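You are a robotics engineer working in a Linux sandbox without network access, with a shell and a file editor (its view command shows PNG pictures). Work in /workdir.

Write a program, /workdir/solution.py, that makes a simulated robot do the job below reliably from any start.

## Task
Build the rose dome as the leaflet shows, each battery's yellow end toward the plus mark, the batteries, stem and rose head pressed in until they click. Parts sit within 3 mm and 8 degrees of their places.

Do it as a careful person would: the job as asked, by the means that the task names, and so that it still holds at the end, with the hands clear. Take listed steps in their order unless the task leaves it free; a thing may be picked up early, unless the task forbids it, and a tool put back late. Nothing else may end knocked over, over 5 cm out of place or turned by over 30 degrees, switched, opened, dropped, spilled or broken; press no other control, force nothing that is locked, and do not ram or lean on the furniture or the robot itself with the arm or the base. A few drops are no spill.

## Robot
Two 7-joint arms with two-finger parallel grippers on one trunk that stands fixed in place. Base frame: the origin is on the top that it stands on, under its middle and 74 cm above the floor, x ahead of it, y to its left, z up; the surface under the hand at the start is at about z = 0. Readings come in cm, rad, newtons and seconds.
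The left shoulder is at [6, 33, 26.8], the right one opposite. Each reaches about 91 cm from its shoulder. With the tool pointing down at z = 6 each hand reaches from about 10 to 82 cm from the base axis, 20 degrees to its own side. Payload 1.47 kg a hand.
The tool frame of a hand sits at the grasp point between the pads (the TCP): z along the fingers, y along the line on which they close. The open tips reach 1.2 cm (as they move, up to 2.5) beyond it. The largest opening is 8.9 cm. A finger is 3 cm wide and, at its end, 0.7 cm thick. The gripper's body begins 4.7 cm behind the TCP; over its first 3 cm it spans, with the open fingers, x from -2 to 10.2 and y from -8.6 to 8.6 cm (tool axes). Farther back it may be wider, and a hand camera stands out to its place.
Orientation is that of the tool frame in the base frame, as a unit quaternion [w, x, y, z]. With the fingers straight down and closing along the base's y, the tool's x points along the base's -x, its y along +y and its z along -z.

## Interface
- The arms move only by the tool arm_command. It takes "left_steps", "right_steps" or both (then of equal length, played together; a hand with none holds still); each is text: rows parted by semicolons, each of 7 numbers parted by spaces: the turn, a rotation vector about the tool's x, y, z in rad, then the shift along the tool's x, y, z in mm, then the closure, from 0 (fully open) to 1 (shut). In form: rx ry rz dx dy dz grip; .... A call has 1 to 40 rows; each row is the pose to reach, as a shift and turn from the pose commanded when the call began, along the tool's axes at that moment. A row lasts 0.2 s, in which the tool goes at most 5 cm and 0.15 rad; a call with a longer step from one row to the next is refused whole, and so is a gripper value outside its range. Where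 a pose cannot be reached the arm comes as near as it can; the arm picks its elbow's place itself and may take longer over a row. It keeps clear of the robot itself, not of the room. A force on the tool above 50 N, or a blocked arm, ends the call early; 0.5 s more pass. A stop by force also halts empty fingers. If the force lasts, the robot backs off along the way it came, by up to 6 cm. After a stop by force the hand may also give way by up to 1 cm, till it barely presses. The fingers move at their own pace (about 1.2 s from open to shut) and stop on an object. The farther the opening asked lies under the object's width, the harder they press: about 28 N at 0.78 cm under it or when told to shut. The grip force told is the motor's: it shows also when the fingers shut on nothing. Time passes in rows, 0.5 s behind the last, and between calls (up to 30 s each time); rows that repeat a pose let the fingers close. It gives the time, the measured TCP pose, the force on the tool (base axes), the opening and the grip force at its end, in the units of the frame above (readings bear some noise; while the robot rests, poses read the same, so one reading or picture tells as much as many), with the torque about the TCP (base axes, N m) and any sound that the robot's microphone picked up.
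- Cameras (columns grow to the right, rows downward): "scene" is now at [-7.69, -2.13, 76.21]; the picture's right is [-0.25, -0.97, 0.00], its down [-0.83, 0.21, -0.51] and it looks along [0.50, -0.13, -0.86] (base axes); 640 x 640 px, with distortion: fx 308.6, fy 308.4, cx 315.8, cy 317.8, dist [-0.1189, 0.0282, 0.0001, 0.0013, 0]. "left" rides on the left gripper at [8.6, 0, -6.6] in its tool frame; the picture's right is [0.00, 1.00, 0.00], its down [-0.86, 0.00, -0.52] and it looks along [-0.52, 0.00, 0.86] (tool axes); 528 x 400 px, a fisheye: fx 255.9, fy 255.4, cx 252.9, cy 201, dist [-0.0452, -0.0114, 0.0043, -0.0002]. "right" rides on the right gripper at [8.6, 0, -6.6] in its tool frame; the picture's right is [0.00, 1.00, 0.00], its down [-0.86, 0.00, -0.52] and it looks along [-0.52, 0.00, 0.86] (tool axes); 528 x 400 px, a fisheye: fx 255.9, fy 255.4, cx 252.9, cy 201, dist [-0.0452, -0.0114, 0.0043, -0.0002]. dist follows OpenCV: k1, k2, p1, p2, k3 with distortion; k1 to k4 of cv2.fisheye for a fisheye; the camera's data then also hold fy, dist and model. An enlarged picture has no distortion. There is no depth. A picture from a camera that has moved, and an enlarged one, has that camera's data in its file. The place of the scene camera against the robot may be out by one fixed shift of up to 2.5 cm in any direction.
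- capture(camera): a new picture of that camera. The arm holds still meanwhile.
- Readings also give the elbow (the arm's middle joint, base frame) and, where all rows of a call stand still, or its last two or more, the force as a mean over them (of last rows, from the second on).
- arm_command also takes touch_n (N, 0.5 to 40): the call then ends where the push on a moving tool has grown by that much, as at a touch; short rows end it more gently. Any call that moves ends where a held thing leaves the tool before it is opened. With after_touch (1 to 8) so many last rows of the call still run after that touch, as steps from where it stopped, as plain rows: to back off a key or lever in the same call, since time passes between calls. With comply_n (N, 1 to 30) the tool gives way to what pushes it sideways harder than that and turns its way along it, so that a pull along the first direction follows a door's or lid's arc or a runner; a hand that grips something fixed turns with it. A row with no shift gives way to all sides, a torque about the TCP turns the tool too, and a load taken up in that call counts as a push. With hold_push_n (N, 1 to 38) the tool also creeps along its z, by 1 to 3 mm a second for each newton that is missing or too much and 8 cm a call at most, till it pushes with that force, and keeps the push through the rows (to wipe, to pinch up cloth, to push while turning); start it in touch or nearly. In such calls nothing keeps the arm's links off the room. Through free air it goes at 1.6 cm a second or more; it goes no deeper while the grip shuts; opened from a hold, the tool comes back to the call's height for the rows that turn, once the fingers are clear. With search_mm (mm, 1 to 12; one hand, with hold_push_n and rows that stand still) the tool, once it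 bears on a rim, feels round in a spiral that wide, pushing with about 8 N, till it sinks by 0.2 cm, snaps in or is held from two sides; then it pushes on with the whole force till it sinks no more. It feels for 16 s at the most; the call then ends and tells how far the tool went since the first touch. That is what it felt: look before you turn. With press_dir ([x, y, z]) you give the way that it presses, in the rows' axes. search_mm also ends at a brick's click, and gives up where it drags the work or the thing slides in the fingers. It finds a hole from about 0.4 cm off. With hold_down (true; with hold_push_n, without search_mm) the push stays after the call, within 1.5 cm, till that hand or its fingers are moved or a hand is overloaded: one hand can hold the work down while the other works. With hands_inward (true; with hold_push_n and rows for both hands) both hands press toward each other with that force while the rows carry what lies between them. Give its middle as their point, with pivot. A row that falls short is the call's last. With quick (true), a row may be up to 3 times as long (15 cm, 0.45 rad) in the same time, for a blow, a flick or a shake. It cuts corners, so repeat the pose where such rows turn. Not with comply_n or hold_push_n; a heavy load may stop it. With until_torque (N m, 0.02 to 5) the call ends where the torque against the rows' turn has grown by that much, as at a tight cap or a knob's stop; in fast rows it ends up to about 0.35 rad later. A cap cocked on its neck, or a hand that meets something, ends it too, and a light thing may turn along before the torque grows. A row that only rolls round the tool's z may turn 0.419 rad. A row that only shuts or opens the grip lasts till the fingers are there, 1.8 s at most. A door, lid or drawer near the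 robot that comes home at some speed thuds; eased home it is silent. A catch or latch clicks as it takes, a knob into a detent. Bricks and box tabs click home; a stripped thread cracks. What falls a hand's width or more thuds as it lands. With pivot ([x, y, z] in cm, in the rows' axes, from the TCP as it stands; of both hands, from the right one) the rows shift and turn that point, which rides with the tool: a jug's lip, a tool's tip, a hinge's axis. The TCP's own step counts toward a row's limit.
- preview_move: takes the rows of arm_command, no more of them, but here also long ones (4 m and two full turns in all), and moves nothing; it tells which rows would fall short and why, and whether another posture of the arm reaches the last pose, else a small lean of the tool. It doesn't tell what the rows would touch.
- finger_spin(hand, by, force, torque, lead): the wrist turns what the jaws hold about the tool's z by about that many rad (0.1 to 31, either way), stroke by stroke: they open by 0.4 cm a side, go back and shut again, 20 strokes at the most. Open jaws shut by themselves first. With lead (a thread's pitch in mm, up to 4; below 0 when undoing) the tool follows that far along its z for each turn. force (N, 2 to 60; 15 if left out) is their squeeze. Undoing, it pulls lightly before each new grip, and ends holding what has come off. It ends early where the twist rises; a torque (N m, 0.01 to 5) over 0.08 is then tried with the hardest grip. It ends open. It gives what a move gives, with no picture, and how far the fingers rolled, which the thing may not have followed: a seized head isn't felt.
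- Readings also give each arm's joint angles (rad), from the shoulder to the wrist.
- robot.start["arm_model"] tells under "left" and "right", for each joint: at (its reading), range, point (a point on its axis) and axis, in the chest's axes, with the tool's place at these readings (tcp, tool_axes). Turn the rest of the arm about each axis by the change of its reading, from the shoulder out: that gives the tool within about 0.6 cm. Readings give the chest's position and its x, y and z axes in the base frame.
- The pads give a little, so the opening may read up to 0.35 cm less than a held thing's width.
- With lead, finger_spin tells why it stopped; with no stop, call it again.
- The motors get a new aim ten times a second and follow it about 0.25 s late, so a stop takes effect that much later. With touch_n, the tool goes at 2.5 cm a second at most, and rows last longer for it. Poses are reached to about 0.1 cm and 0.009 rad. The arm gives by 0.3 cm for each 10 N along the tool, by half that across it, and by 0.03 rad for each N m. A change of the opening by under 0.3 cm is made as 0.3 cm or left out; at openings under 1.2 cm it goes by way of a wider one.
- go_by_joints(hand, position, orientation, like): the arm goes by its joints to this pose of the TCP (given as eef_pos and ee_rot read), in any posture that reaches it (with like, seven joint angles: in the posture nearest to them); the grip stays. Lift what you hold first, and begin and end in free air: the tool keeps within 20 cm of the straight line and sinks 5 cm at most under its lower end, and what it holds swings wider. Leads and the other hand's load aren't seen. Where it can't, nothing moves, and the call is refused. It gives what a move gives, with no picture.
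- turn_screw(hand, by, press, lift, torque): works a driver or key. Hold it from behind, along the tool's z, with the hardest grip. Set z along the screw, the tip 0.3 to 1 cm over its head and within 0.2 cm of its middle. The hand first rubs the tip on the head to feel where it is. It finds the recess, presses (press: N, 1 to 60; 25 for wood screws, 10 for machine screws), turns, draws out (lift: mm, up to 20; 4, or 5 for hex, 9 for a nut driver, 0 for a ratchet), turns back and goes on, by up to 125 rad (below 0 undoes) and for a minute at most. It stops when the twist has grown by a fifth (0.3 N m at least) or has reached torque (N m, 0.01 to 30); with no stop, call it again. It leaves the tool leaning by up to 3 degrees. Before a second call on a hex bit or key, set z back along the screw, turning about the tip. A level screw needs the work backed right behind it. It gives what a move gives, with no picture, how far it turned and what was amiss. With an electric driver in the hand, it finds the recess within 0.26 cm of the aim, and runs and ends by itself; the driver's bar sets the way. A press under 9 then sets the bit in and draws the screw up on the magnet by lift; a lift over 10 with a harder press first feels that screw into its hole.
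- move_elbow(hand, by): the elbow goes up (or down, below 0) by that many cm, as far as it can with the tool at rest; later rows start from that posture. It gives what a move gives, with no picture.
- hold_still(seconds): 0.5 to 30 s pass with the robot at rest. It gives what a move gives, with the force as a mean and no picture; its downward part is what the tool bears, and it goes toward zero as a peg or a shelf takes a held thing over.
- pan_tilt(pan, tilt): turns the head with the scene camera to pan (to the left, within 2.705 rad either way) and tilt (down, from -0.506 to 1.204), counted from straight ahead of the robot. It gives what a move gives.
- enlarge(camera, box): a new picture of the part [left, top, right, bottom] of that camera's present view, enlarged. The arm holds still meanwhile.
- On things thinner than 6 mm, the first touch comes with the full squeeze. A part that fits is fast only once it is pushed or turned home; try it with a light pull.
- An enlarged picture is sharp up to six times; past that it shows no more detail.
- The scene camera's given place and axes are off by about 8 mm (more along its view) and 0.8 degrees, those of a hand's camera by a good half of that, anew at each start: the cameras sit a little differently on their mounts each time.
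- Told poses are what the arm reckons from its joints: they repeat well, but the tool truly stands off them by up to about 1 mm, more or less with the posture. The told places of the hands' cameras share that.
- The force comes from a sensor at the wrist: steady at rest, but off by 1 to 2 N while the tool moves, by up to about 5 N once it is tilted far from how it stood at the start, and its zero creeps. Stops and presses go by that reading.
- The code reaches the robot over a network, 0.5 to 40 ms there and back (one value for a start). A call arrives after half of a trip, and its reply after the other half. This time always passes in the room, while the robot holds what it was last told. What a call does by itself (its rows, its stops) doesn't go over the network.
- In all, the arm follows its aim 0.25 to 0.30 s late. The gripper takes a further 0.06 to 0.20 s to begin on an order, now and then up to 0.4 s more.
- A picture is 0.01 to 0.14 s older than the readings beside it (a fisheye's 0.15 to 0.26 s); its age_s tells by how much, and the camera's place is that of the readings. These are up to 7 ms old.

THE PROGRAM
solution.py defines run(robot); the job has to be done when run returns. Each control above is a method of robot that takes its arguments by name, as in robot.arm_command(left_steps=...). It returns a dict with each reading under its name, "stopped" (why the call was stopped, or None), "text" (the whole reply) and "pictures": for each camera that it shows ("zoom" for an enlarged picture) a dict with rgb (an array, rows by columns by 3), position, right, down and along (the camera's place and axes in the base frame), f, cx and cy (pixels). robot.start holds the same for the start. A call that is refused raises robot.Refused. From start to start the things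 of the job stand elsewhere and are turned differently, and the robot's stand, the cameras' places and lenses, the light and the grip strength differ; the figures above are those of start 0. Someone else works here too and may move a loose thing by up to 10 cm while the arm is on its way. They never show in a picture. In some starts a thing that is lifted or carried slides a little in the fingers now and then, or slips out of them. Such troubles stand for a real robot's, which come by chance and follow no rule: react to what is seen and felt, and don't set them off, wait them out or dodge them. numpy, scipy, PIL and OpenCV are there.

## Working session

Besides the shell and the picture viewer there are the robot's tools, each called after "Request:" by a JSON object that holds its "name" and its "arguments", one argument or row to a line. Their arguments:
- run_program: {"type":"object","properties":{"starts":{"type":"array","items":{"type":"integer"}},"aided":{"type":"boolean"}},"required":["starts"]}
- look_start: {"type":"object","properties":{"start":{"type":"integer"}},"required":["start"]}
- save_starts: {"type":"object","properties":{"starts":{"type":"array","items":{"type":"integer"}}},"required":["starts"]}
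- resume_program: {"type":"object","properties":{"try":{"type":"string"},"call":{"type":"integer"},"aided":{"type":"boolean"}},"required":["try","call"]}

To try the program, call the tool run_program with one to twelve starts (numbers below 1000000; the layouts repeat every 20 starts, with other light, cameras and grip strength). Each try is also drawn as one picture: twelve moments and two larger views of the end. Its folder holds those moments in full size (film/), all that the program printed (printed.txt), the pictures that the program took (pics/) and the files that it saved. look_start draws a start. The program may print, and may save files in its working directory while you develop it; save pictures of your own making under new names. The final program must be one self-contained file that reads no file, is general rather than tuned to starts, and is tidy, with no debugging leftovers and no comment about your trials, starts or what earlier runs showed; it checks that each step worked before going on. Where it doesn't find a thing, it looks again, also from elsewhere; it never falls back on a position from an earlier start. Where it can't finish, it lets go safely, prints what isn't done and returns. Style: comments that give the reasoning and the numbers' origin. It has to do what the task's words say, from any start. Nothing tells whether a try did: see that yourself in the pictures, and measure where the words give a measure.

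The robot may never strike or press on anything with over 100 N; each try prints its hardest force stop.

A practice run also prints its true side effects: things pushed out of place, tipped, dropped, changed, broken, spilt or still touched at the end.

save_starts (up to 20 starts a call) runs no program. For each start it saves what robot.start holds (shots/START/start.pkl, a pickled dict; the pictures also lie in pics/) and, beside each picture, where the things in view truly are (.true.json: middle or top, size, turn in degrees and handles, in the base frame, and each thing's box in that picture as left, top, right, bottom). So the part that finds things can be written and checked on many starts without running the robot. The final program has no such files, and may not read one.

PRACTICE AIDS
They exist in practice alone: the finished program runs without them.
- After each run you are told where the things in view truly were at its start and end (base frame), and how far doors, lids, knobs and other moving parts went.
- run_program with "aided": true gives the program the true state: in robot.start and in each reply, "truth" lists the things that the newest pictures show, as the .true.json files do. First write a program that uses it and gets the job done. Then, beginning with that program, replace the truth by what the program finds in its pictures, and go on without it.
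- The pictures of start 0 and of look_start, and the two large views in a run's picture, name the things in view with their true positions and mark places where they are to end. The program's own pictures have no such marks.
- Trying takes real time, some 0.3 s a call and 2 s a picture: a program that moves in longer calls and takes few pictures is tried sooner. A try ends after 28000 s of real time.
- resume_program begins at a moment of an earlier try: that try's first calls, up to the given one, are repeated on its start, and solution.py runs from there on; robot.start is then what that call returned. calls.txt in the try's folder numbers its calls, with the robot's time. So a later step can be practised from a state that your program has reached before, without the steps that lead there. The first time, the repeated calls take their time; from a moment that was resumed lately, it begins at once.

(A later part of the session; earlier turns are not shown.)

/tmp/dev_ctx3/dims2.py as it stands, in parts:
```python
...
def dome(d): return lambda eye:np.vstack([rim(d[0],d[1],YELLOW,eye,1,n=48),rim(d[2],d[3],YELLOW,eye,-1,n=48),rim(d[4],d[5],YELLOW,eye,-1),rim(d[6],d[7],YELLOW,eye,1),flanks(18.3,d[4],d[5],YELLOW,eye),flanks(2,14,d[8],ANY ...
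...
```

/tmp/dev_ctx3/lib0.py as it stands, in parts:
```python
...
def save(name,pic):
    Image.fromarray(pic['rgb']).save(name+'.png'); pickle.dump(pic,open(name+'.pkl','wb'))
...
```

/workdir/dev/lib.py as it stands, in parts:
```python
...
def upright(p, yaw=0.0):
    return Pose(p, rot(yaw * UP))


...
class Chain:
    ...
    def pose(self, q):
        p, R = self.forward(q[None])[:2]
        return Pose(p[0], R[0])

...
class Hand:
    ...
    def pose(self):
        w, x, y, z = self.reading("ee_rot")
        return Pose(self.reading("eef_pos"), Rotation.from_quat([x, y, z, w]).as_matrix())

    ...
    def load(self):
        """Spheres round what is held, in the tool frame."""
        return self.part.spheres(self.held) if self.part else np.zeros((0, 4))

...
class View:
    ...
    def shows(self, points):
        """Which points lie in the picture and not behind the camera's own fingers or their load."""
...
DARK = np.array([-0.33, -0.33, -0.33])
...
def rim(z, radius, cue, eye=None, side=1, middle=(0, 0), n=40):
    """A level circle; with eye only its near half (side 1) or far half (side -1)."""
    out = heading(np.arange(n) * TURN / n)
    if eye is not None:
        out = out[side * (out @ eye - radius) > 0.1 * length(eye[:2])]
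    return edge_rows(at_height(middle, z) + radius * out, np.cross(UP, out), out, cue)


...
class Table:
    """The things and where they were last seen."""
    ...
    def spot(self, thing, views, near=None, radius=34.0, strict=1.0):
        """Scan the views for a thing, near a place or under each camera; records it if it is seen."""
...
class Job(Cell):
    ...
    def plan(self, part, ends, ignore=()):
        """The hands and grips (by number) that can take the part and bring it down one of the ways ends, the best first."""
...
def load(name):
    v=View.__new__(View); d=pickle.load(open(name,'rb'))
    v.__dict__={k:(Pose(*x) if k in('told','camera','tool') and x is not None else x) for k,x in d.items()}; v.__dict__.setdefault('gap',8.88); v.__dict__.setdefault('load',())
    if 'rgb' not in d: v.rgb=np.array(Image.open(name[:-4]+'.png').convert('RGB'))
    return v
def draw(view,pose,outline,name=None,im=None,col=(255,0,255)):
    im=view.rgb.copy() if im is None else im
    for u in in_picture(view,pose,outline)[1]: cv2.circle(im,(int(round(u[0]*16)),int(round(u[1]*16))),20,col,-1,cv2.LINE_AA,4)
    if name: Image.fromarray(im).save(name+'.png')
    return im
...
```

Request:
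{"name": "run_program", "arguments": {
  "starts": [2002,2007,2108,2113,2205,2216,2310,2319,2003,2111],
  "aided": true
}}

```text
start 2002: the program ran to its end; ended at 501 s after 376 calls; force stops 0; side effects: none; picture: runs/049_start2002/film.png
truly, at the start (base frame, cm): marble dome base middle [21.7, -1.4, 3.2], turned -96.0 degrees; moss cover middle [43.9, -6.1, 2.0], turned -87.0 degrees; light ring middle [33.5, 43.6, 0.6], turned 63.0 degrees; large leaf pair middle [42.5, 49.9, 1.9], turned 100.0 degrees; small leaf trio middle [43.1, 22.0, 0.9], turned 31.0 degrees; sepal star middle [49.8, 10.3, 0.6], turned 96.0 degrees; clear dome middle [47.6, -33.0, 10.4], turned 147.0 degrees; satin bow middle [23.0, -30.8, 1.4], turned -106.0 degrees; battery middle [37.2, 9.9, 0.7], turned 60.0 degrees; battery middle [25.0, 47.5, 0.7], turned -79.0 degrees; rose stem middle [50.3, 48.3, 5.1], turned -90.0 degrees; silk rose head middle [31.2, 27.7, 3.6], turned -73.0 degrees; peg board middle [46.3, 39.8, 1.4], turned -90.0 degrees; battery rest middle [29.2, 27.2, 0.6], turned -104.0 degrees; leaflet middle [65.9, 1.1, 13.3], turned -86.0 degrees
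truly, at the end (base frame, cm): marble dome base middle [21.7, -1.5, 3.2], turned -96.0 degrees; moss cover middle [21.7, -1.5, 4.4], turned -115.0 degrees; light ring middle [21.8, -1.5, 5.8], turned -51.0 degrees; large leaf pair middle [42.4, 49.8, 1.9], turned 100.0 degrees; small leaf trio middle [43.1, 22.0, 0.9], turned 31.0 degrees; sepal star middle [49.8, 10.3, 0.6], turned 96.0 degrees; clear dome middle [47.6, -33.0, 10.4], turned 147.0 degrees; satin bow middle [23.0, -30.8, 1.4], turned -106.0 degrees; battery middle [18.8, -1.2, 3.5], turned -95.0 degrees; battery middle [24.6, -1.7, 3.5], turned -94.0 degrees; rose stem middle [25.5, -13.9, 0.5], turned -165.0 degrees; silk rose head middle [31.2, 27.7, 3.6], turned -73.0 degrees
light ring: the fingers closed to 0.0 cm, and not on it
stem: the stem was dropped
stem: there is no room to bring it over the base
stem: no hand has room to take it and build it in
stem: no hand has room to take it and build it in
stem: no hand has room to take it and build it in
stem: no hand has room to take it and build it in
stem: no hand has room to take it and build it in
Stopped: the stem would not go in.
Not built in: stem, leaf pair, leaf trio, sepal star, rose head, dome, bow.

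start 2007: the program ran to its end; ended at 449 s after 331 calls; force stops 0; side effects: none; picture: runs/049_start2007/film.png
truly, at the start (base frame, cm): marble dome base middle [35.3, -5.9, 3.2], turned -105.0 degrees; moss cover middle [24.0, -24.3, 2.0], turned 170.0 degrees; light ring middle [49.3, -14.1, 0.6], turned -114.0 degrees; large leaf pair middle [37.8, 35.4, 1.9], turned 38.0 degrees; small leaf trio middle [19.1, 0.2, 1.7], turned 66.0 degrees; sepal star middle [32.6, 11.4, 0.6], turned 79.0 degrees; clear dome middle [46.1, -28.0, 10.4], turned -1.0 degrees; satin bow middle [29.9, -40.0, 1.4], turned -153.0 degrees; battery middle [35.4, -21.6, 0.7], turned -40.0 degrees; battery middle [61.9, 25.4, 0.7], turned 120.0 degrees; rose stem middle [47.8, 34.0, 5.1], turned -90.0 degrees; silk rose head middle [23.4, 20.9, 2.0], turned -109.0 degrees; leaflet middle [66.3, -3.3, 13.3], turned -87.0 degrees; peg board middle [43.8, 25.5, 1.4], turned -90.0 degrees; twine spool middle [74.8, 52.0, 3.4], turned -90.0 degrees; battery rest middle [16.1, -0.3, 0.6], turned -87.0 degrees
truly, at the end (base frame, cm): marble dome base middle [35.3, -5.8, 3.2], turned -104.0 degrees; moss cover middle [35.3, -5.8, 4.4], turned -159.0 degrees; light ring middle [35.3, -5.9, 5.8], turned -150.0 degrees; large leaf pair middle [37.7, 35.4, 1.9], turned 38.0 degrees; small leaf trio middle [19.1, 0.2, 1.7], turned 66.0 degrees; sepal star middle [32.6, 11.4, 0.6], turned 79.0 degrees; clear dome middle [46.1, -28.0, 10.4], turned -1.0 degrees; satin bow middle [29.9, -40.0, 1.4], turned -153.0 degrees; battery middle [38.1, -6.6, 3.5], turned -105.0 degrees; battery middle [32.5, -5.1, 3.5], turned -105.0 degrees; rose stem middle [32.6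, -13.9, 0.5], turned -104.0 degrees; silk rose head middle [23.4, 20.9, 2.0], turned -109.0 degrees
stem: the stem was dropped
stem: no hand has room to take it and build it in
stem: no hand has room to take it and build it in
stem: no hand has room to take it and build it in
stem: no hand has room to take it and build it in
stem: no hand has room to take it and build it in
stem: no hand has room to take it and build it in
Stopped: the stem would not go in.
Not built in: stem, leaf pair, leaf trio, sepal star, rose head, dome, bow.

start 2108: the program ran to its end; ended at 2765 s after 1642 calls; force stops 0; side effects: none; picture: runs/049_start2108/film.png
truly, at the start (base frame, cm): marble dome base middle [37.1, 5.5, 3.2], turned 0.0 degrees; moss cover middle [15.7, -17.6, 2.0], turned 173.0 degrees; light ring middle [31.1, 31.8, 0.6], turned -12.0 degrees; large leaf pair middle [28.6, 39.5, 0.9], turned -180.0 degrees; small leaf trio middle [50.3, 33.0, 1.9], turned 12.0 degrees; sepal star middle [28.1, 19.5, 0.6], turned -150.0 degrees; clear dome middle [46.9, -32.9, 10.4], turned 84.0 degrees; satin bow middle [30.9, -27.7, 1.4], turned -34.0 degrees; battery middle [22.7, -2.4, 0.7], turned 111.0 degrees; battery middle [26.7, 25.3, 0.7], turned -167.0 degrees; rose stem middle [50.0, 43.4, 5.1], turned -95.0 degrees; silk rose head middle [8.7, 12.0, 2.0], turned 88.0 degrees; peg board middle [45.2, 35.3, 1.4], turned -95.0 degrees; leaflet middle [58.4, 0.0, 13.3], turned -90.0 degrees; twine spool middle [74.8, 62.0, 3.4], turned -90.0 degrees; battery rest middle [16.8, 9.5, 0.6], turned -60.0 degrees
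truly, at the end (base frame, cm): marble dome base middle [37.2, 5.5, 3.2], turned 0.0 degrees; moss cover middle [37.1, 5.5, 4.4], turned 128.0 degrees; light ring middle [37.1, 5.4, 5.8], turned -101.0 degrees; large leaf pair middle [38.8, -16.5, 0.9], turned -133.0 degrees; small leaf trio middle [50.3, 33.0, 1.9], turned 12.0 degrees; sepal star middle [28.1, 19.5, 0.6], turned -150.0 degrees; clear dome middle [46.9, -32.9, 10.4], turned 84.0 degrees; satin bow middle [30.9, -27.7, 1.4], turned -34.0 degrees; rose stem middle [37.2, 5.5, 8.7], turned -141.0 degrees; silk rose head middle [8.7, 12.0, 2.0], turned 88.0 degrees
battery: the battery was dropped
light ring: the light ring was dropped
light ring: the light ring is nowhere to be seen
light ring: it sits loose, 0.1 cm and 20 degrees off its place
leaf pair: the leaf pair was dropped
leaf pair: it does not come to stand on its foot
leaf pair: it does not come to stand on its foot
leaf pair: it does not come to stand on its foot
leaf pair: it does not come to stand on its foot
Stopped: dev time is up.
Not built in: leaf pair, leaf trio, sepal star, rose head, dome, bow.

start 2113: the program ran to its end; ended at 152 s after 111 calls; force stops 0; side effects: none; picture: runs/049_start2113/film.png
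truly, at the start (base frame, cm): marble dome base middle [36.9, -10.9, 3.2], turned 173.0 degrees; moss cover middle [11.8, -13.3, 2.0], turned 29.0 degrees; light ring middle [55.3, 23.8, 0.6], turned 51.0 degrees; large leaf pair middle [24.6, 38.0, 0.9], turned 131.0 degrees; small leaf trio middle [30.1, 26.6, 1.9], turned -60.0 degrees; sepal star middle [63.7, 31.2, 0.6], turned 20.0 degrees; clear dome middle [56.5, -32.5, 10.4], turned 104.0 degrees; satin bow middle [37.5, -38.4, 1.4], turned 18.0 degrees; battery middle [23.2, -9.9, 0.7], turned -36.0 degrees; battery middle [26.3, 6.6, 0.7], turned -41.0 degrees; rose stem middle [43.6, 41.2, 5.1], turned -101.0 degrees; silk rose head middle [50.3, 13.3, 2.0], turned 109.0 degrees; battery rest middle [28.3, 14.5, 0.6], turned -90.0 degrees; peg board middle [38.0, 33.7, 1.4], turned -101.0 degrees; leaflet middle [66.6, -2.3, 13.3], turned -92.0 degrees
truly, at the end (base frame, cm): marble dome base middle [36.9, -10.9, 3.2], turned 173.0 degrees; moss cover middle [11.8, -13.3, 2.0], turned 29.0 degrees; light ring middle [55.3, 23.8, 0.6], turned 51.0 degrees; large leaf pair middle [24.6, 38.0, 0.9], turned 131.0 degrees; small leaf trio middle [30.1, 26.6, 1.9], turned -60.0 degrees; sepal star middle [63.7, 31.2, 0.6], turned 20.0 degrees; clear dome middle [56.5, -32.5, 10.4], turned 104.0 degrees; satin bow middle [37.5, -38.4, 1.4], turned 18.0 degrees; battery middle [23.2, -9.9, 0.7], turned -36.0 degrees; battery middle [26.3, 6.6, 0.7], turned -41.0 degrees; rose stem middle [43.6, 41.2, 5.1], turned -101.0 degrees; silk rose head middle [50.3, 13.3, 2.0], turned 109.0 degrees
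battery: the battery is gone from where it was
battery: no hand has room to take it and build it in
battery: no hand has room to take it and build it in
battery: no hand has room to take it and build it in
battery: no hand has room to take it and build it in
battery: no hand has room to take it and build it in
battery: no hand has room to take it and build it in
Stopped: the battery would not go in.
Not built in: battery, battery, moss cover, light ring, stem, leaf pair, leaf trio, sepal star, rose head, dome, bow.

start 2205: the program ran to its end; ended at 1096 s after 797 calls; force stops 0; side effects: none; picture: runs/049_start2205/film.png
truly, at the start (base frame, cm): marble dome base middle [38.6, -12.0, 3.2], turned -7.0 degrees; moss cover middle [20.1, -19.7, 2.0], turned -148.0 degrees; light ring middle [22.4, -0.5, 0.6], turned -76.0 degrees; large leaf pair middle [30.7, 30.4, 0.9], turned 85.0 degrees; small leaf trio middle [44.0, 38.1, 1.9], turned -176.0 degrees; sepal star middle [8.4, 14.2, 0.6], turned 98.0 degrees; clear dome middle [44.5, -35.6, 10.4], turned 102.0 degrees; satin bow middle [28.9, -34.9, 1.4], turned -120.0 degrees; battery middle [40.7, 4.4, 0.7], turned 104.0 degrees; battery middle [11.7, -0.9, 0.7], turned 143.0 degrees; rose stem middle [48.3, 42.4, 5.1], turned -87.0 degrees; silk rose head middle [21.6, 15.7, 3.2], turned -121.0 degrees; leaflet middle [60.7, -2.0, 13.3], turned -90.0 degrees; peg board middle [44.7, 33.7, 1.4], turned -87.0 degrees; battery rest middle [22.1, 15.6, 0.6], turned -86.0 degrees
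truly, at the end (base frame, cm): marble dome base middle [38.7, -12.0, 3.2], turned -7.0 degrees; moss cover middle [38.7, -12.0, 4.4], turned -178.0 degrees; light ring middle [38.8, -12.0, 5.8], turned -97.0 degrees; large leaf pair middle [38.7, -12.1, 7.8], turned 174.0 degrees; small leaf trio middle [38.5, -11.5, 9.5], turned 111.0 degrees; sepal star middle [38.5, -11.9, 11.0], turned 132.0 degrees; clear dome middle [38.7, -12.1, 12.0], turned 117.0 degrees; satin bow middle [38.7, -12.1, 21.0], turned -8.0 degrees; rose stem middle [38.7, -12.0, 8.7], turned -133.0 degrees; silk rose head middle [38.6, -12.1, 14.7], turned -160.0 degrees
battery: the battery was dropped
stem: the stem was dropped
leaf trio: the fingers met something on their way down
sepal star: the sepal star was dropped
rose head: the rose head was dropped
The rose dome is built.

start 2216: the program ran to its end; ended at 471 s after 359 calls; force stops 0; side effects: none; picture: runs/049_start2216/film.png
truly, at the start (base frame, cm): marble dome base middle [27.9, -2.3, 3.2], turned 149.0 degrees; moss cover middle [4.9, -16.2, 2.0], turned 17.0 degrees; light ring middle [39.0, -18.3, 0.6], turned 58.0 degrees; large leaf pair middle [55.6, 27.0, 0.9], turned -147.0 degrees; small leaf trio middle [40.4, 20.3, 1.9], turned 153.0 degrees; sepal star middle [44.1, -6.5, 0.6], turned 32.0 degrees; clear dome middle [42.7, -35.9, 10.4], turned -149.0 degrees; satin bow middle [26.6, -36.6, 1.4], turned 23.0 degrees; battery middle [44.9, 9.4, 0.7], turned 155.0 degrees; battery middle [13.6, 11.0, 0.7], turned -57.0 degrees; rose stem middle [41.9, 40.0, 5.1], turned -88.0 degrees; silk rose head middle [34.5, 27.5, 3.3], turned -93.0 degrees; leaflet middle [60.7, -2.0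, 13.3], turned -90.0 degrees; peg board middle [38.1, 31.4, 1.4], turned -88.0 degrees; battery rest middle [23.3, 14.5, 0.6], turned -90.0 degrees
truly, at the end (base frame, cm): marble dome base middle [27.8, -2.3, 3.2], turned 149.0 degrees; moss cover middle [27.8, -2.2, 4.4], turned -32.0 degrees; light ring middle [27.9, -2.3, 5.8], turned 59.0 degrees; large leaf pair middle [55.6, 27.0, 0.9], turned -147.0 degrees; small leaf trio middle [40.4, 20.3, 1.9], turned 153.0 degrees; sepal star middle [44.1, -6.5, 0.6], turned 32.0 degrees; clear dome middle [42.7, -35.9, 10.4], turned -149.0 degrees; satin bow middle [26.6, -36.6, 1.4], turned 23.0 degrees; rose stem middle [33.1, 37.8, 1.5], turned -107.0 degrees; silk rose head middle [34.5, 27.5, 3.3], turned -93.0 degrees
battery: the battery was dropped
stem: the stem was dropped
stem: no hand has room to take it and build it in
stem: no hand has room to take it and build it in
stem: no hand has room to take it and build it in
stem: no hand has room to take it and build it in
stem: no hand has room to take it and build it in
stem: no hand has room to take it and build it in
Stopped: the stem would not go in.
Not built in: stem, leaf pair, leaf trio, sepal star, rose head, dome, bow.

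start 2310: the program ran to its end; ended at 1389 s after 959 calls; force stops 0; side effects: none; picture: runs/049_start2310/film.png
truly, at the start (base frame, cm): marble dome base middle [37.1, 13.6, 3.2], turned -106.0 degrees; moss cover middle [16.8, -0.2, 2.0], turned -3.0 degrees; light ring middle [35.1, -9.7, 0.6], turned -62.0 degrees; large leaf pair middle [57.6, 51.3, 0.9], turned -13.0 degrees; small leaf trio middle [33.0, 31.5, 0.9], turned -119.0 degrees; sepal star middle [18.1, 40.2, 0.6], turned -160.0 degrees; clear dome middle [48.1, -19.8, 10.4], turned -3.0 degrees; satin bow middle [15.0, -15.0, 1.4], turned 32.0 degrees; battery middle [22.6, 11.3, 0.7], turned -82.0 degrees; battery middle [50.9, 21.8, 0.7], turned -110.0 degrees; rose stem middle [47.8, 54.0, 5.1], turned -90.0 degrees; silk rose head middle [57.6, 45.3, 2.0], turned 78.0 degrees; peg board middle [43.8, 45.5, 1.4], turned -90.0 degrees; battery rest middle [28.3, 29.5, 0.6], turned -90.0 degrees; leaflet middle [66.6, 10.2, 13.3], turned -87.0 degrees
truly, at the end (base frame, cm): marble dome base middle [37.1, 13.6, 3.2], turned -106.0 degrees; moss cover middle [37.1, 13.6, 4.4], turned 68.0 degrees; light ring middle [37.1, 13.6, 5.8], turned -106.0 degrees; large leaf pair middle [37.2, 13.6, 7.8], turned -103.0 degrees; small leaf trio middle [37.7, 13.7, 9.5], turned 12.0 degrees; sepal star middle [37.0, 13.6, 11.0], turned -178.0 degrees; clear dome middle [37.1, 13.4, 12.0], turned 27.0 degrees; satin bow middle [37.2, 13.4, 21.0], turned 72.0 degrees; battery middle [39.9, 12.8, 3.5], turned -106.0 degrees; battery middle [34.3, 14.4, 3.5], turned -106.0 degrees; rose stem middle [37.1, 13.6, 8.7], turned -176.0 degrees; silk rose head middle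 [37.2, 13.7, 14.7], turned 15.0 degrees
battery: the fingers closed to 0.0 cm, and not on it
moss cover: the moss cover was dropped
light ring: the light ring was dropped
leaf trio: the leaf trio was dropped
dome: the left hand was stopped on its way: the pose is out of reach
bow: the bow was dropped
The rose dome is built.

start 2319: the program ran to its end; ended at 2570 s after 1473 calls; force stops 0; side effects: none; picture: runs/049_start2319/film.png
truly, at the start (base frame, cm): marble dome base middle [35.8, 13.0, 3.2], turned -90.0 degrees; moss cover middle [39.9, -2.8, 2.0], turned -174.0 degrees; light ring middle [20.3, 4.1, 0.6], turned -60.0 degrees; large leaf pair middle [50.2, 34.0, 1.9], turned -114.0 degrees; small leaf trio middle [18.1, 36.9, 0.9], turned -121.0 degrees; sepal star middle [24.2, 16.4, 0.6], turned -17.0 degrees; clear dome middle [38.3, -19.1, 10.4], turned 25.0 degrees; satin bow middle [9.8, -12.6, 1.4], turned 24.0 degrees; battery middle [48.3, 18.4, 0.7], turned -100.0 degrees; battery middle [42.5, 26.2, 0.7], turned 47.0 degrees; rose stem middle [47.9, 52.5, 5.1], turned -87.0 degrees; silk rose head middle [26.2, 48.3, 2.0], turned 140.0 degrees; battery rest middle [28.3, 29.5, 0.6], turned -90.0 degrees; peg board middle [44.3, 43.8, 1.4], turned -87.0 degrees; leaflet middle [66.1, 15.6, 13.3], turned -93.0 degrees
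truly, at the end (base frame, cm): marble dome base middle [35.8, 13.1, 3.2], turned -90.0 degrees; moss cover middle [35.9, 13.1, 4.4], turned 147.0 degrees; light ring middle [35.8, 13.0, 5.8], turned 46.0 degrees; large leaf pair middle [35.8, 13.1, 7.8], turned 91.0 degrees; small leaf trio middle [35.8, 12.5, 9.5], turned -89.0 degrees; sepal star middle [35.9, 13.0, 11.0], turned -19.0 degrees; clear dome middle [35.9, 13.1, 12.0], turned 30.0 degrees; satin bow middle [35.9, 13.0, 21.0], turned -91.0 degrees; rose stem middle [35.8, 13.1, 8.7], turned -153.0 degrees; silk rose head middle [35.8, 13.2, 14.7], turned 32.0 degrees
moss cover: the moss cover was dropped
light ring: the light ring was dropped
light ring: the light ring is nowhere to be seen
light ring: the light ring is nowhere to be seen
light ring: the light ring is nowhere to be seen
light ring: the right hand was stopped on its way: the pose is out of reach
leaf trio: the leaf trio was dropped
bow: the bow was dropped
The rose dome is built.

start 2003: the program ran to its end; ended at 428 s after 323 calls; force stops 0; side effects: none; picture: runs/049_start2003/film.png
truly, at the start (base frame, cm): marble dome base middle [42.8, 1.6, 3.2], turned 41.0 degrees; moss cover middle [11.3, -12.4, 2.0], turned 71.0 degrees; light ring middle [64.5, 31.7, 0.6], turned 3.0 degrees; large leaf pair middle [9.4, 13.4, 0.9], turned 48.0 degrees; small leaf trio middle [33.8, 56.5, 0.9], turned 41.0 degrees; sepal star middle [45.1, 18.6, 0.6], turned -162.0 degrees; clear dome middle [45.4, -23.5, 10.4], turned 5.0 degrees; satin bow middle [30.3, -19.8, 1.4], turned 59.0 degrees; battery middle [22.0, -8.4, 0.7], turned 127.0 degrees; battery middle [28.2, -7.0, 0.7], turned 64.0 degrees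; rose stem middle [47.8, 44.0, 5.1], turned -90.0 degrees; silk rose head middle [31.9, 17.7, 2.2], turned 167.0 degrees; battery rest middle [26.5, 21.2, 0.6], turned -95.0 degrees; peg board middle [43.8, 35.5, 1.4], turned -90.0 degrees; leaflet middle [68.2, -4.4, 13.3], turned -90.0 degrees
truly, at the end (base frame, cm): marble dome base middle [42.7, 1.7, 3.2], turned 40.0 degrees; moss cover middle [42.7, 1.6, 4.4], turned 112.0 degrees; light ring middle [42.7, 1.6, 5.8], turned -50.0 degrees; large leaf pair middle [9.4, 13.4, 0.9], turned 48.0 degrees; small leaf trio middle [33.8, 56.5, 0.9], turned 41.0 degrees; sepal star middle [45.1, 18.6, 0.6], turned -162.0 degrees; clear dome middle [45.4, -23.5, 10.4], turned 5.0 degrees; satin bow middle [30.3, -19.8, 1.4], turned 59.0 degrees; rose stem middle [38.1, 27.6, 1.5], turned 98.0 degrees; silk rose head middle [31.9, 17.7, 2.2], turned 167.0 degrees
stem: the stem was dropped
stem: no hand has room to take it and build it in
stem: no hand has room to take it and build it in
stem: no hand has room to take it and build it in
stem: no hand has room to take it and build it in
stem: no hand has room to take it and build it in
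stem: no hand has room to take it and build it in
Stopped: the stem would not go in.
Not built in: stem, leaf pair, leaf trio, sepal star, rose head, dome, bow.

start 2111: the program ran to its end; ended at 1010 s after 675 calls; force stops 11, the hardest at 116 N; side effects: none; picture: runs/049_start2111/film.png
truly, at the start (base frame, cm): marble dome base middle [36.3, -1.8, 3.2], turned -92.0 degrees; moss cover middle [17.6, -21.7, 2.0], turned 163.0 degrees; light ring middle [11.2, 6.8, 0.6], turned -155.0 degrees; large leaf pair middle [46.0, 42.0, 1.9], turned -80.0 degrees; small leaf trio middle [35.5, 23.5, 0.9], turned 0.0 degrees; sepal star middle [21.6, 23.7, 0.6], turned -110.0 degrees; clear dome middle [47.1, -26.4, 10.4], turned 115.0 degrees; satin bow middle [30.9, -43.3, 1.4], turned -133.0 degrees; battery middle [30.4, -14.4, 0.7], turned 160.0 degrees; battery middle [43.6, 11.6, 0.7], turned 29.0 degrees; rose stem middle [53.1, 42.0, 5.1], turned -86.0 degrees; silk rose head middle [60.4, 29.8, 2.3], turned 23.0 degrees; peg board middle [49.7, 33.3, 1.4], turned -86.0 degrees; battery rest middle [28.3, 14.5, 0.6], turned -90.0 degrees; leaflet middle [67.8, -7.0, 13.3], turned -92.0 degrees
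truly, at the end (base frame, cm): marble dome base middle [34.8, 0.4, 3.2], turned -106.0 degrees; moss cover middle [34.8, 0.4, 4.4], turned 53.0 degrees; light ring middle [34.8, 0.3, 5.8], turned -137.0 degrees; large leaf pair middle [42.9, 25.7, 1.7], turned 156.0 degrees; small leaf trio middle [35.5, 23.5, 0.9], turned 0.0 degrees; sepal star middle [21.6, 23.7, 0.6], turned -110.0 degrees; clear dome middle [21.5, 2.9, 10.4], turned 171.0 degrees; satin bow middle [30.9, -43.3, 1.4], turned -133.0 degrees; rose stem middle [34.8, 0.4, 8.7], turned -112.0 degrees; silk rose head middle [60.4, 29.8, 2.3], turned 23.0 degrees
battery: the battery was dropped
light ring: the light ring was dropped
light ring: the right hand was stopped on its way: the pose is out of reach
light ring: the base is gone from where it was
leaf pair: the leaf pair was dropped
leaf pair: no hand has room to take it and build it in
leaf pair: no hand has room to take it and build it in
leaf pair: no hand has room to take it and build it in
leaf pair: no hand has room to take it and build it in
leaf pair: no hand has room to take it and build it in
leaf pair: no hand has room to take it and build it in
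Stopped: the leaf pair would not go in.
Not built in: leaf pair, leaf trio, sepal star, rose head, dome, bow.
```

```bash
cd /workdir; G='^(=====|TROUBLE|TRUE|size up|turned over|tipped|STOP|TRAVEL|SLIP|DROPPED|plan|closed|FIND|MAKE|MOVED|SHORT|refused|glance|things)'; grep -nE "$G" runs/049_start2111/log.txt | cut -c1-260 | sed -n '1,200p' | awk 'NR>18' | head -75
```

```text
50:glance battery left [49.86  2.66  0.  ] missing []
51:plan battery 16 [(1.3, 'l', -0.0, 0.7), (1.9, 'r', -0.0, 0.7), (2.3, 'l', -0.22, 0.73)]
54:closed 1.44 28.2 off [ 0.01 -0.01  0.01] F [-0.1 -0.2  0. ]
72:glance base left [36.31 -2.   -0.  ] missing []
73:===== battery 315.2
74:plan battery 22 [(1.5, 'l', -0.0, 0.7), (2.4, 'l', 0.22, 0.73), (2.7, 'l', -0.0, 0.7)]
76:glance battery left [ 30.41 -14.5    0.  ] missing []
77:plan battery 22 [(1.5, 'l', -0.0, 0.7), (2.4, 'l', 0.22, 0.73), (2.6, 'l', -0.0, 0.7)]
80:closed 1.44 28.0 off [ 0.03 -0.01 -0.  ] F [-0.2  0.1 -0.3]
99:glance base left [36.33 -2.02 -0.  ] missing []
100:===== moss cover 368.9
101:plan moss cover 49 [(3.8, 'l', 0.42, 3.45), (3.9, 'l', 0.42, 3.45), (4.0, 'l', 0.42, 3.45)]
103:glance moss cover left [ 17.42 -22.03   0.  ] missing []
104:plan moss cover 44 [(4.2, 'l', 0.42, 3.45), (4.3, 'l', 0.42, 3.45), (4.4, 'l', 0.42, 3.45)]
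107:closed 2.37 28.4 off [ 0.03 -0.02  0.07] F [-1.1  0.9  0. ]
120:glance base left [36.27 -1.92  0.  ] missing []
121:===== light ring 420.4
122:plan light ring 88 [(2.4, 'r', -0.0, 0.66), (2.5, 'r', -0.0, 0.66), (2.6, 'r', -0.0, 0.66)]
124:glance light ring right [11.08  6.78  0.  ] missing []
125:plan light ring 84 [(1.9, 'r', -0.0, 0.66), (2.0, 'r', -0.0, 0.66), (2.1, 'r', -0.0, 0.66)]
128:closed 4.23 27.7 off [ 0.05 -0.06  0.01] F [0.1 0.2 0.4]
130:DROPPED light ring [27.21  1.23  9.93] [-0.6  -0.86 -0.  ]
131:TROUBLE light ring the light ring was dropped
132:===== light ring 459.9
133:SHORT [30.52  6.84 15.86] [31.2   7.93 16.52] [ 0.98  1.25  0.07  0.43  0.01  2.51 -0.18] [7.5] [-0.6  0.8 -0.2] ['clock: 462.8', 'right hand out of reach, approached as far as the arm can: row 6 (row 6: the arm is stretched; short by 1.4 cm and 0.0 rad)',
134:FIND light ring
143:size up light ring [24.97 -2.2   2.73] tilt 180 score 0.00
151:size up light ring [22.23 -2.52  2.28] tilt 90 score 0.00
159:size up light ring [38.27  9.63  3.88] tilt 90 score 0.00
160:TRAVEL STOPPED right stopped (right hand): the force on the tool passed its limit at 111 N (the readings are from after the stop); the commanded pose is now the measured one [ 47.32 -17.66  18.64] [ 37.94 -14.37   9.  ]
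161:TRAVEL STOPPED right stopped (right hand): the force on the tool passed its limit at 83 N (the readings are from after the stop); the commanded pose is now the measured one [ 40.3  -13.98  18.42] [ 28.95 -14.58   9.  ]
162:TRAVEL STOPPED right stopped (right hand): the force on the tool passed its limit at 61 N (the readings are from after the stop); the commanded pose is now the measured one [ 41.15 -13.92  18.51] [ 40.49 -16.31   9.  ]
163:TRAVEL STOPPED right stopped (right hand): the held thing left the tool; the commanded pose is now the measured one [ 41.19 -13.86  18.6 ] [ 26.49 -16.64   9.  ]
164:TRAVEL STOPPED right stopped (right hand): the force on the tool passed its limit at 82 N (the readings are from after the stop); the commanded pose is now the measured one [ 41.26 -13.28  18.36] [ 37.94 -14.37  12.  ]
165:TRAVEL STOPPED right stopped (right hand): the held thing left the tool; the commanded pose is now the measured one [ 35.38 -12.82  18.31] [ 28.95 -14.58  12.  ]
166:TRAVEL STOPPED right stopped (right hand): the force on the tool passed its limit at 108 N (the readings are from after the stop); the commanded pose is now the measured one [ 39.   -12.4   18.63] [ 40.44 -14.31  12.  ]
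167:TRAVEL STOPPED right stopped (right hand): the force on the tool passed its limit at 75 N (the readings are from after the stop); the commanded pose is now the measured one [ 33.84 -12.58  18.31] [ 26.45 -14.64  12.  ]
168:TRAVEL STOPPED right None [ 29.6  -14.28  18.18] [ 28.95 -14.58  17.  ]
169:TRAVEL STOPPED right None [ 38.2  -14.23  18.23] [ 37.94 -14.37  17.  ]
170:TRAVEL STOPPED right None [ 40.53 -14.18  18.23] [ 40.44 -14.31  17.  ]
171:TRAVEL STOPPED right None [ 27.06 -14.34  18.42] [ 26.45 -14.64  17.  ]
172:TRAVEL STOPPED right stopped (right hand): the held thing left the tool; the commanded pose is now the measured one [ 27.21 -14.81  19.14] [ 28.95 -14.58  24.  ]
173:SHORT [33.65 -9.3  10.06] [33.39 -9.55  9.  ] [ 0.57 -0.14  0.12  2.6   0.08  0.67  1.03] [3.18] [-1.1 -5.1 21.1] ['clock: 651.2', "right joints allow a turn about the tool's z of: [1.92, -4.189]", 'stops so far: 6, the hardest at 111 N']
174:TRUE light ring ([12.4, -14.3, 0.6], 0)
175:TROUBLE light ring the right hand was stopped on its way: the pose is out of reach
176:===== light ring 651.2
177:SHORT [33.32 -9.5  16.23] [33.74 -9.48 17.26] [ 0.57 -0.29  0.14  2.53  0.05  0.89  1.07] [8.78] [ 0.1  0.  -0.8] ['clock: 654.8', "right joints allow a turn about the tool's z of: [2.094, -5.061]", 'stops so far: 6, the hardest at 111 N']
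178:FIND light ring
180:TRAVEL STOPPED left stopped (left hand): the force on the tool passed its limit at 95 N (the readings are from after the stop); the commanded pose is now the measured one [27.33 -4.06 18.43] [24.76 -3.49  9.  ]
181:TRAVEL STOPPED left stopped (left hand): the force on the tool passed its limit at 63 N (the readings are from after the stop); the commanded pose is now the measured one [27.22 -1.79 16.14] [25.09  5.51  9.  ]
182:TRAVEL STOPPED left stopped (left hand): the force on the tool passed its limit at 50 N (the readings are from after the stop); the commanded pose is now the measured one [26.8  -3.44 15.88] [22.67 -5.91  9.  ]
190:size up light ring [27.74  5.52  1.15] tilt 180 score 0.04
191:TRAVEL STOPPED right None [18.14 -9.66 13.36] [ 17.71 -10.13  12.  ]
192:TRAVEL STOPPED right None [18.13 -9.65 13.36] [ 17.71 -10.13  12.  ]
197:size up light ring [ 12.26 -14.33  -0.04] tilt 0 score 0.63
198:TRUE light ring ([12.4, -14.3, 0.6], 0)
199:plan light ring 104 [(2.9, 'l', 0.22, 0.65), (2.9, 'l', 0.22, 0.65), (2.9, 'l', 0.22, 0.65)]
201:glance light ring left [ 12.26 -14.53   0.  ] missing []
202:plan light ring 102 [(2.3, 'l', 0.22, 0.69), (2.4, 'l', 0.22, 0.69), (2.5, 'l', 0.22, 0.69)]
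203:TRAVEL STOPPED left stopped (left hand): the force on the tool passed its limit at 116 N (the readings are from after the stop); the commanded pose is now the measured one [10.84 -7.71 12.92] [10.83 -7.55  9.88]
204:TRAVEL STOPPED left stopped (left hand): the force on the tool passed its limit at 50 N (the readings are from after the stop); the commanded pose is now the measured one [ 12.89 -12.36  12.48] [ 12.55 -11.71   9.88]
205:TRAVEL STOPPED left None [ 14.23 -14.53  11.42] [ 13.51 -14.02   9.88]
206:TRAVEL STOPPED left None [11.24 -8.46 11.56] [10.83 -7.55  9.88]
209:closed 4.56 27.4 off [0.01 0.03 0.01] F [-1.   0.2  0.2]
211:TROUBLE light ring the base is gone from where it was
212:===== light ring 785.4
214:FIND base
216:TRUE base ([34.8, 0.4, 3.2], 0)
217:plan light ring 104 [(2.7, 'l', 0.22, 0.65), (2.8, 'l', 0.22, 0.65), (2.8, 'l', 0.22, 0.65)]
219:glance light ring left [ 12.51 -14.55   0.  ] missing []
220:plan light ring 106 [(2.3, 'l', 0.22, 0.69), (2.4, 'l', 0.22, 0.69), (2.4, 'l', 0.22, 0.69)]
223:closed 4.56 26.6 off [-0.01  0.09  0.06] F [-0.5  0.7  0.4]
235:glance base left [34.72  0.34  0.  ] missing []
236:===== stem 877.7
237:plan stem 44 [(1.5, 'l', -0.0, 0.99), (1.5, 'l', -0.0, 1.0), (1.5, 'l', -0.0, 1.0)]
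```

```bash
cd /workdir; sed -n '1,49p;128,160p' runs/049_start2111/log.txt | grep -v "^  rest" | cut -c1-420; ls runs/049_start2111/s0[0-3]*.jpg | xargs -n1 basename | tr '\n' ' '
```

```text
start 2111 /workdir/runs/049_start2111
  [001_glance_base cpu 8]
glance base right [36.5  -1.32 -0.  ] missing []
  [002_tips cpu 9]
tips right 1.0 free [0.023, 0.014, -0.017] [ 0.2   0.43 -0.48]
mount right [ 0.23  0.39 -0.47] [-0.01 -0.   -0.01] [36.21 -1.85 -0.01] -92.0 [0.02 0.01 0.   0.01 0.01 0.  ]
  [003_glance_base cpu 10]
glance base left [35.72 -2.03 -0.  ] missing []
  [004_tips cpu 11]
tips left 1.0 free [-0.042, -0.039, 0.03] [-0.29 -0.17 -0.91]
mount left [-0.34 -0.08 -0.92] [ 0.   -0.01  0.  ] [36.31 -1.89 -0.  ] -92.0 [0.02 0.01 0.01 0.02 0.04 0.02]
things [('leaflet', [57.9, -7.2, 0.0]), ('board', [49.7, 33.3, 0.0]), ('rest', [28.4, 14.9, 0.0]), ('base', [36.3, -1.9, -0.0]), ('cover', [17.4, -21.6, 0.0]), ('head', [61.1, 28.6, 2.5]), ('dome', [46.8, -26.4, 0.0]), ('bow', [30.9, -43.4, 0.0]), ('battery', [43.4, 11.8, 0.0]), ('battery', [30.2, -14.2, 0.0]), ('pair', [46.0, 41.9, 1.0]), ('trio', [35.0, 23.6, 0.0]), ('ring', [11.3, 6.6, 0.0]), ('star', [21.9, 24.0,
===== battery 115.2
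plan battery 24 [(1.4, 'l', -0.0, 0.7), (1.5, 'l', -0.0, 0.7), (1.9, 'r', -0.0, 0.7)]
  [005_glance_battery cpu 12]
glance battery left [43.66 11.5   0.  ] missing []
plan battery 24 [(1.4, 'l', -0.0, 0.7), (1.5, 'l', -0.0, 0.7), (1.9, 'r', -0.0, 0.7)]
  [006_take_battery cpu 13]
gauge [43.54 11.5  -0.15] moved [-0.12  0.   -0.15] yaw 28.7 tilt 0.0 score 0.80
closed 1.44 27.8 off [-0.   -0.05 -0.01] F [-0.1  0.2 -0.2]
DROPPED battery [37.96  1.18 10.48] [ 0.83 -0.23 -0.  ]
TROUBLE battery the battery was dropped
===== battery 140.7
FIND battery
  [007_find cpu 14]
  [008_rest_battery cpu 23]
size up battery [34.28 -1.59  2.38] tilt 27 score 0.12
  [009_rest_battery cpu 34]
size up battery [34.98 -3.94  2.51] tilt 27 score 0.13
  [010_rest_battery cpu 45]
size up battery [34.45 -4.08  2.6 ] tilt 25 score 0.18
  [011_rest_battery cpu 49]
size up battery [49.85  2.68  0.01] tilt 1 score 0.88
TRUE battery ([49.9, 2.7, 0.7], 173)
plan battery 16 [(1.2, 'l', -0.0, 0.7), (2.0, 'r', -0.0, 0.7), (2.2, 'l', -0.22, 0.74)]
  [012_glance_battery cpu 49]
closed 4.23 27.7 off [ 0.05 -0.06  0.01] F [0.1 0.2 0.4]
HEARD thud
DROPPED light ring [27.21  1.23  9.93] [-0.6  -0.86 -0.  ]
TROUBLE light ring the light ring was dropped
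===== light ring 459.9
SHORT [30.52  6.84 15.86] [31.2   7.93 16.52] [ 0.98  1.25  0.07  0.43  0.01  2.51 -0.18] [7.5] [-0.6  0.8 -0.2] ['clock: 462.8', 'right hand out of reach, approached as far as the arm can: row 6 (row 6: the arm is stretched; short by 1.4 cm and 0.0 rad)', "right joints allow a turn about the tool's z of: [3.316, -2.967]"]
FIND light ring
  [035_find cpu 68]
  [036_rest_ring cpu 89]
size up light ring [24.97 -2.2   2.73] tilt 180 score 0.00
  [037_rest_ring cpu 111]
size up light ring [22.23 -2.52  2.28] tilt 90 score 0.00
  [038_rest_ring cpu 131]
size up light ring [38.27  9.63  3.88] tilt 90 score 0.00
TRAVEL STOPPED right stopped (right hand): the force on the tool passed its limit at 111 N (the readings are from after the stop); the commanded pose is now the measured one [ 47.32 -17.66  18.64] [ 37.94 -14.37   9.  ]
s001_glance_base.jpg s002_tips.jpg s003_glance_base.jpg s004_tips.jpg s005_glance_battery.jpg s006_take_battery.jpg s007_find.jpg s008_rest_battery.jpg s009_rest_battery.jpg s010_rest_battery.jpg s011_rest_battery.jpg s012_glance_battery.jpg s013_take_battery.jpg s014_base.jpg s015_held_battery.jpg s016_base.jpg s017_inspect_battery.jpg s018_glance_base.jpg s019_glance_battery.jpg s020_take_battery.jpg s021_base.jpg s022_held_battery.jpg s023_base.jpg s024_inspect_battery.jpg s025_glance_base.jpg s026_glance_cover.jpg s027_take_cover.jpg s028_base.jpg s029_held_cover.jpg s030_base.jpg s031_inspect_cover.jpg s032_glance_base.jpg s033_glance_ring.jpg s034_take_ring.jpg s035_find.jpg s036_rest_ring.jpg s037_rest_ring.jpg s038_rest_ring.jpg s039_find.jpg 
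```

```bash
cd /workdir; cat > /tmp/d.py <<'E'
import sys,glob
sys.path.insert(0,'/workdir/dev')
from lib import *
d='runs/049_start2111/'
ims=[]
for f in ['v033_glance_ring0','v035_find0','v038_rest_ring3']:
    v=load(d+f+'.pkl'); T=Table(); ims.append(draw(v,upright([46.8,-26.4,0]),lambda e:np.vstack([rim(0,6.05,DARK),rim(18,1.7,DARK)])))
    print(f,v.tool.p,v.tool.R[:,0])
Image.fromarray(np.hstack(ims)).save('/tmp/m.png')
E
python3 /tmp/d.py; grep -n "" runs/049_start2111/calls.txt | awk -F'[ :]+' '1' | grep -m1 -n "37.9" | cut -c1-200; grep -n -m1 -B12 -A3 "37\.9[34]" runs/049_start2111/calls.txt | cut -c1-330; ls runs/049_start2111/film
```

```text
v033_glance_ring0 [11.33  0.49 33.24] [0.   0.96 0.29]
v035_find0 [24.81  7.12 46.19] [ 0.37 -0.88  0.3 ]
v038_rest_ring3 [35.72  6.01 10.57] [-0.14 -0.99  0.  ]
157:157:157 237.9 s go_by_joints
00_0s.png
01_39s.png
02_80s.png
03_115s.png
04_174s.png
05_248s.png
06_380s.png
07_529s.png
08_686s.png
09_778s.png
10_903s.png
11_1010s.png
```

View /tmp/m.png

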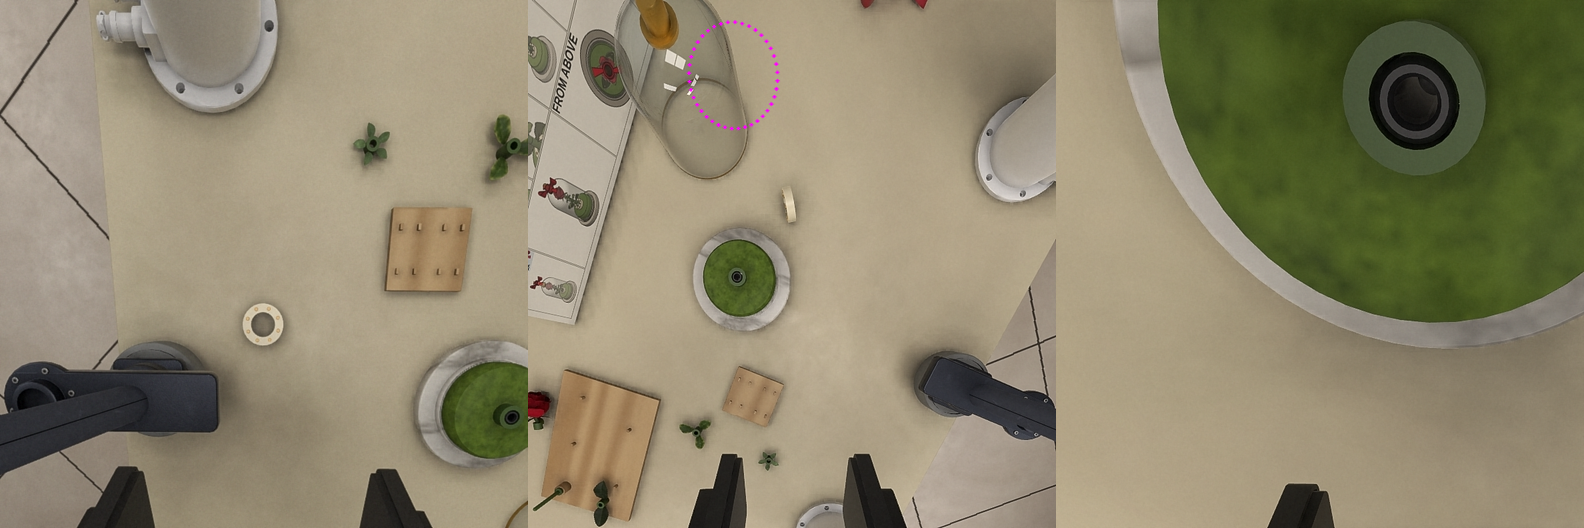

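```bash
cd /workdir; for f in runs/03[3-6]*/log.txt runs/04[379]*/log.txt; do awk -v f=$f '/^=====/{cur=$0} /^MOVED/{print substr(f,6,14), cur, "|", $0} /^TROUBLE.*(gone|closed to 0|not where)/{print substr(f,6,14), cur, "|", $0}' $f; done | cut -c1-150 | grep -v "^03[34].*battery.*MOVED battery" | head -60; cat > /tmp/d.py <<'E'
import sys,glob
sys.path.insert(0,'/workdir/dev')
from lib import *
d='runs/049_start2111/'
T=Table(); T.dome.pose=upright([46.8,-26.4,0])
for f in sorted(glob.glob(d+'v0[0-3]*glance*.pkl')+glob.glob(d+'v0[0-3]*find*.pkl')):
    v=load(f); T.dome.pose=upright([46.8,-26.4,0]); s=v.shows(T.dome.pose(T.dome.plan[:,:3])).mean()
    if s>.3: print(f[-25:],round(s,2),T.spot(T.dome,[v],T.dome.place,13),T.dome.place)
E
python3 /tmp/d.py
```

```text
033_start40/lo ===== battery 171.5 | TROUBLE battery the fingers closed to 0.0 cm, and not on it
033_start40/lo ===== dome 963.5 | TROUBLE dome the dome is gone from where it was
033_start41/lo ===== dome 782.8 | TROUBLE dome the dome is gone from where it was
033_start42/lo  | MOVED base [21.47 -0.86  0.  ] [22.13 -2.51  0.  ]
033_start42/lo  | MOVED moss cover [44.11 -7.2   0.  ] [44.11 -5.6   0.  ]
033_start42/lo ===== battery 118.5 | TROUBLE battery the battery is gone from where it was
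033_start42/lo ===== battery 121.8 | TROUBLE battery the fingers closed to 0.0 cm, and not on it
033_start42/lo ===== stem 435.2 | TROUBLE stem the stem is gone from where it was
033_start42/lo ===== stem 454.4 | TROUBLE stem from close by it is not where it was seen
033_start42/lo ===== stem 483.1 | TROUBLE stem from close by it is not where it was seen
033_start44/lo  | MOVED light ring [ 38.24 -26.23   0.  ] [ 36.64 -25.83   0.  ]
033_start44/lo ===== stem 403.1 | TROUBLE stem the stem is gone from where it was
033_start44/lo ===== stem 413.9 | TROUBLE stem from close by it is not where it was seen
033_start44/lo ===== stem 490.6 | TROUBLE stem from close by it is not where it was seen
033_start46/lo  | MOVED rest [24.5 10.3  0. ] [23.31  8.46 -0.  ]
033_start46/lo  | MOVED leaf trio [44.26 13.12  0.  ] [43.01 11.62  0.  ]
033_start46/lo  | MOVED base [ 28.38 -10.33   0.  ] [31.35 -3.73  0.  ]
033_start46/lo  | MOVED battery [19.3 19.1  0. ] [31.3   7.35  0.  ]
033_start46/lo ===== leaf trio 561.0 | TROUBLE leaf trio the leaf trio is gone from where it was
033_start49/lo  | MOVED rest [28.2  11.58  0.  ] [28.56  9.93  0.  ]
033_start49/lo  | MOVED rest [28.56  9.93  0.  ] [28.51  8.07 -0.  ]
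033_start49/lo  | MOVED sepal star [9.3  8.89 0.  ] [9.9  6.89 0.  ]
033_start49/lo ===== leaf pair 531.2 | TROUBLE leaf pair the leaf pair is gone from where it was
033_start50/lo ===== stem 321.0 | TROUBLE stem the stem is gone from where it was
033_start50/lo ===== stem 386.1 | MOVED stem [31.98 29.04  1.2 ] [32.58 30.64  1.2 ]
033_start50/lo ===== stem 386.1 | TROUBLE stem from close by it is not where it was seen
033_start50/lo ===== stem 420.3 | TROUBLE stem from close by it is not where it was seen
033_start50/lo ===== stem 435.3 | MOVED stem [32.78 31.04  1.2 ] [34.38 32.24  1.2 ]
033_start50/lo ===== stem 435.3 | TROUBLE stem from close by it is not where it was seen
033_start50/lo ===== stem 450.1 | TROUBLE stem from close by it is not where it was seen
033_start52/lo ===== dome 642.5 | TROUBLE dome the dome is gone from where it was
033_start52/lo ===== dome 646.2 | TROUBLE dome the base is gone from where it was
034_start63/lo ===== dome 665.4 | TROUBLE dome the base is gone from where it was
034_start63/lo ===== dome 727.7 | TROUBLE dome the base is gone from where it was
034_start63/lo ===== dome 793.5 | TROUBLE dome the base is gone from where it was
034_start63/lo ===== dome 855.6 | TROUBLE dome the base is gone from where it was
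034_start63/lo ===== dome 923.1 | TROUBLE dome the base is gone from where it was
034_start65/lo ===== moss cover 216.8 | TROUBLE moss cover the fingers closed to 0.0 cm, and not on it
034_start65/lo ===== moss cover 237.2 | MOVED moss cover [ 20.05 -19.74  -0.14] [ 18.05 -25.74   0.  ]
034_start65/lo ===== dome 708.3 | TROUBLE dome the base is gone from where it was
034_start65/lo ===== dome 759.5 | TROUBLE dome the base is gone from where it was
034_start65/lo ===== dome 777.5 | TROUBLE dome the base is gone from where it was
034_start65/lo ===== dome 794.3 | TROUBLE dome the base is gone from where it was
034_start65/lo ===== dome 814.4 | TROUBLE dome the base is gone from where it was
034_start67/lo ===== dome 606.9 | TROUBLE dome the base is gone from where it was
034_start67/lo ===== dome 657.0 | TROUBLE dome the base is gone from where it was
034_start67/lo ===== dome 737.3 | TROUBLE dome from close by it is not where it was seen
034_start67/lo ===== dome 750.7 | TROUBLE dome from close by it is not where it was seen
034_start68/lo ===== dome 689.1 | TROUBLE dome from close by it is not where it was seen
034_start68/lo ===== dome 704.5 | TROUBLE dome the base is gone from where it was
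034_start68/lo ===== dome 754.4 | TROUBLE dome the base is gone from where it was
034_start68/lo ===== dome 817.0 | TROUBLE dome the base is gone from where it was
034_start68/lo ===== dome 880.5 | TROUBLE dome the base is gone from where it was
034_start71/lo ===== dome 621.0 | TROUBLE dome the base is gone from where it was
034_start71/lo ===== dome 682.0 | TROUBLE dome the base is gone from where it was
034_start71/lo ===== dome 722.6 | TROUBLE dome the base is gone from where it was
034_start71/lo ===== dome 763.9 | TROUBLE dome the base is gone from where it was
034_start71/lo ===== dome 804.2 | TROUBLE dome the base is gone from where it was
034_start73/lo ===== dome 605.6 | TROUBLE dome the base is gone from where it was
034_start73/lo ===== dome 666.5 | TROUBLE dome the base is gone from where it was
111/v001_glance_base0.pkl 0.4 False [ 46.8 -26.4   0. ]
111/v003_glance_base0.pkl 0.35 False [ 46.8 -26.4   0. ]
_start2111/v007_find0.pkl 0.93 True [ 47.05 -26.4    0.  ]
/v012_glance_battery0.pkl 0.32 False [ 46.8 -26.4   0. ]
/v019_glance_battery0.pkl 0.61 False [ 46.8 -26.4   0. ]
111/v025_glance_base0.pkl 0.34 False [ 46.8 -26.4   0. ]
111/v032_glance_base0.pkl 0.33 False [ 46.8 -26.4   0. ]
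_start2111/v035_find0.pkl 0.5 False [ 46.8 -26.4   0. ]
_start2111/v039_find0.pkl 0.5 False [ 46.8 -26.4   0. ]
```

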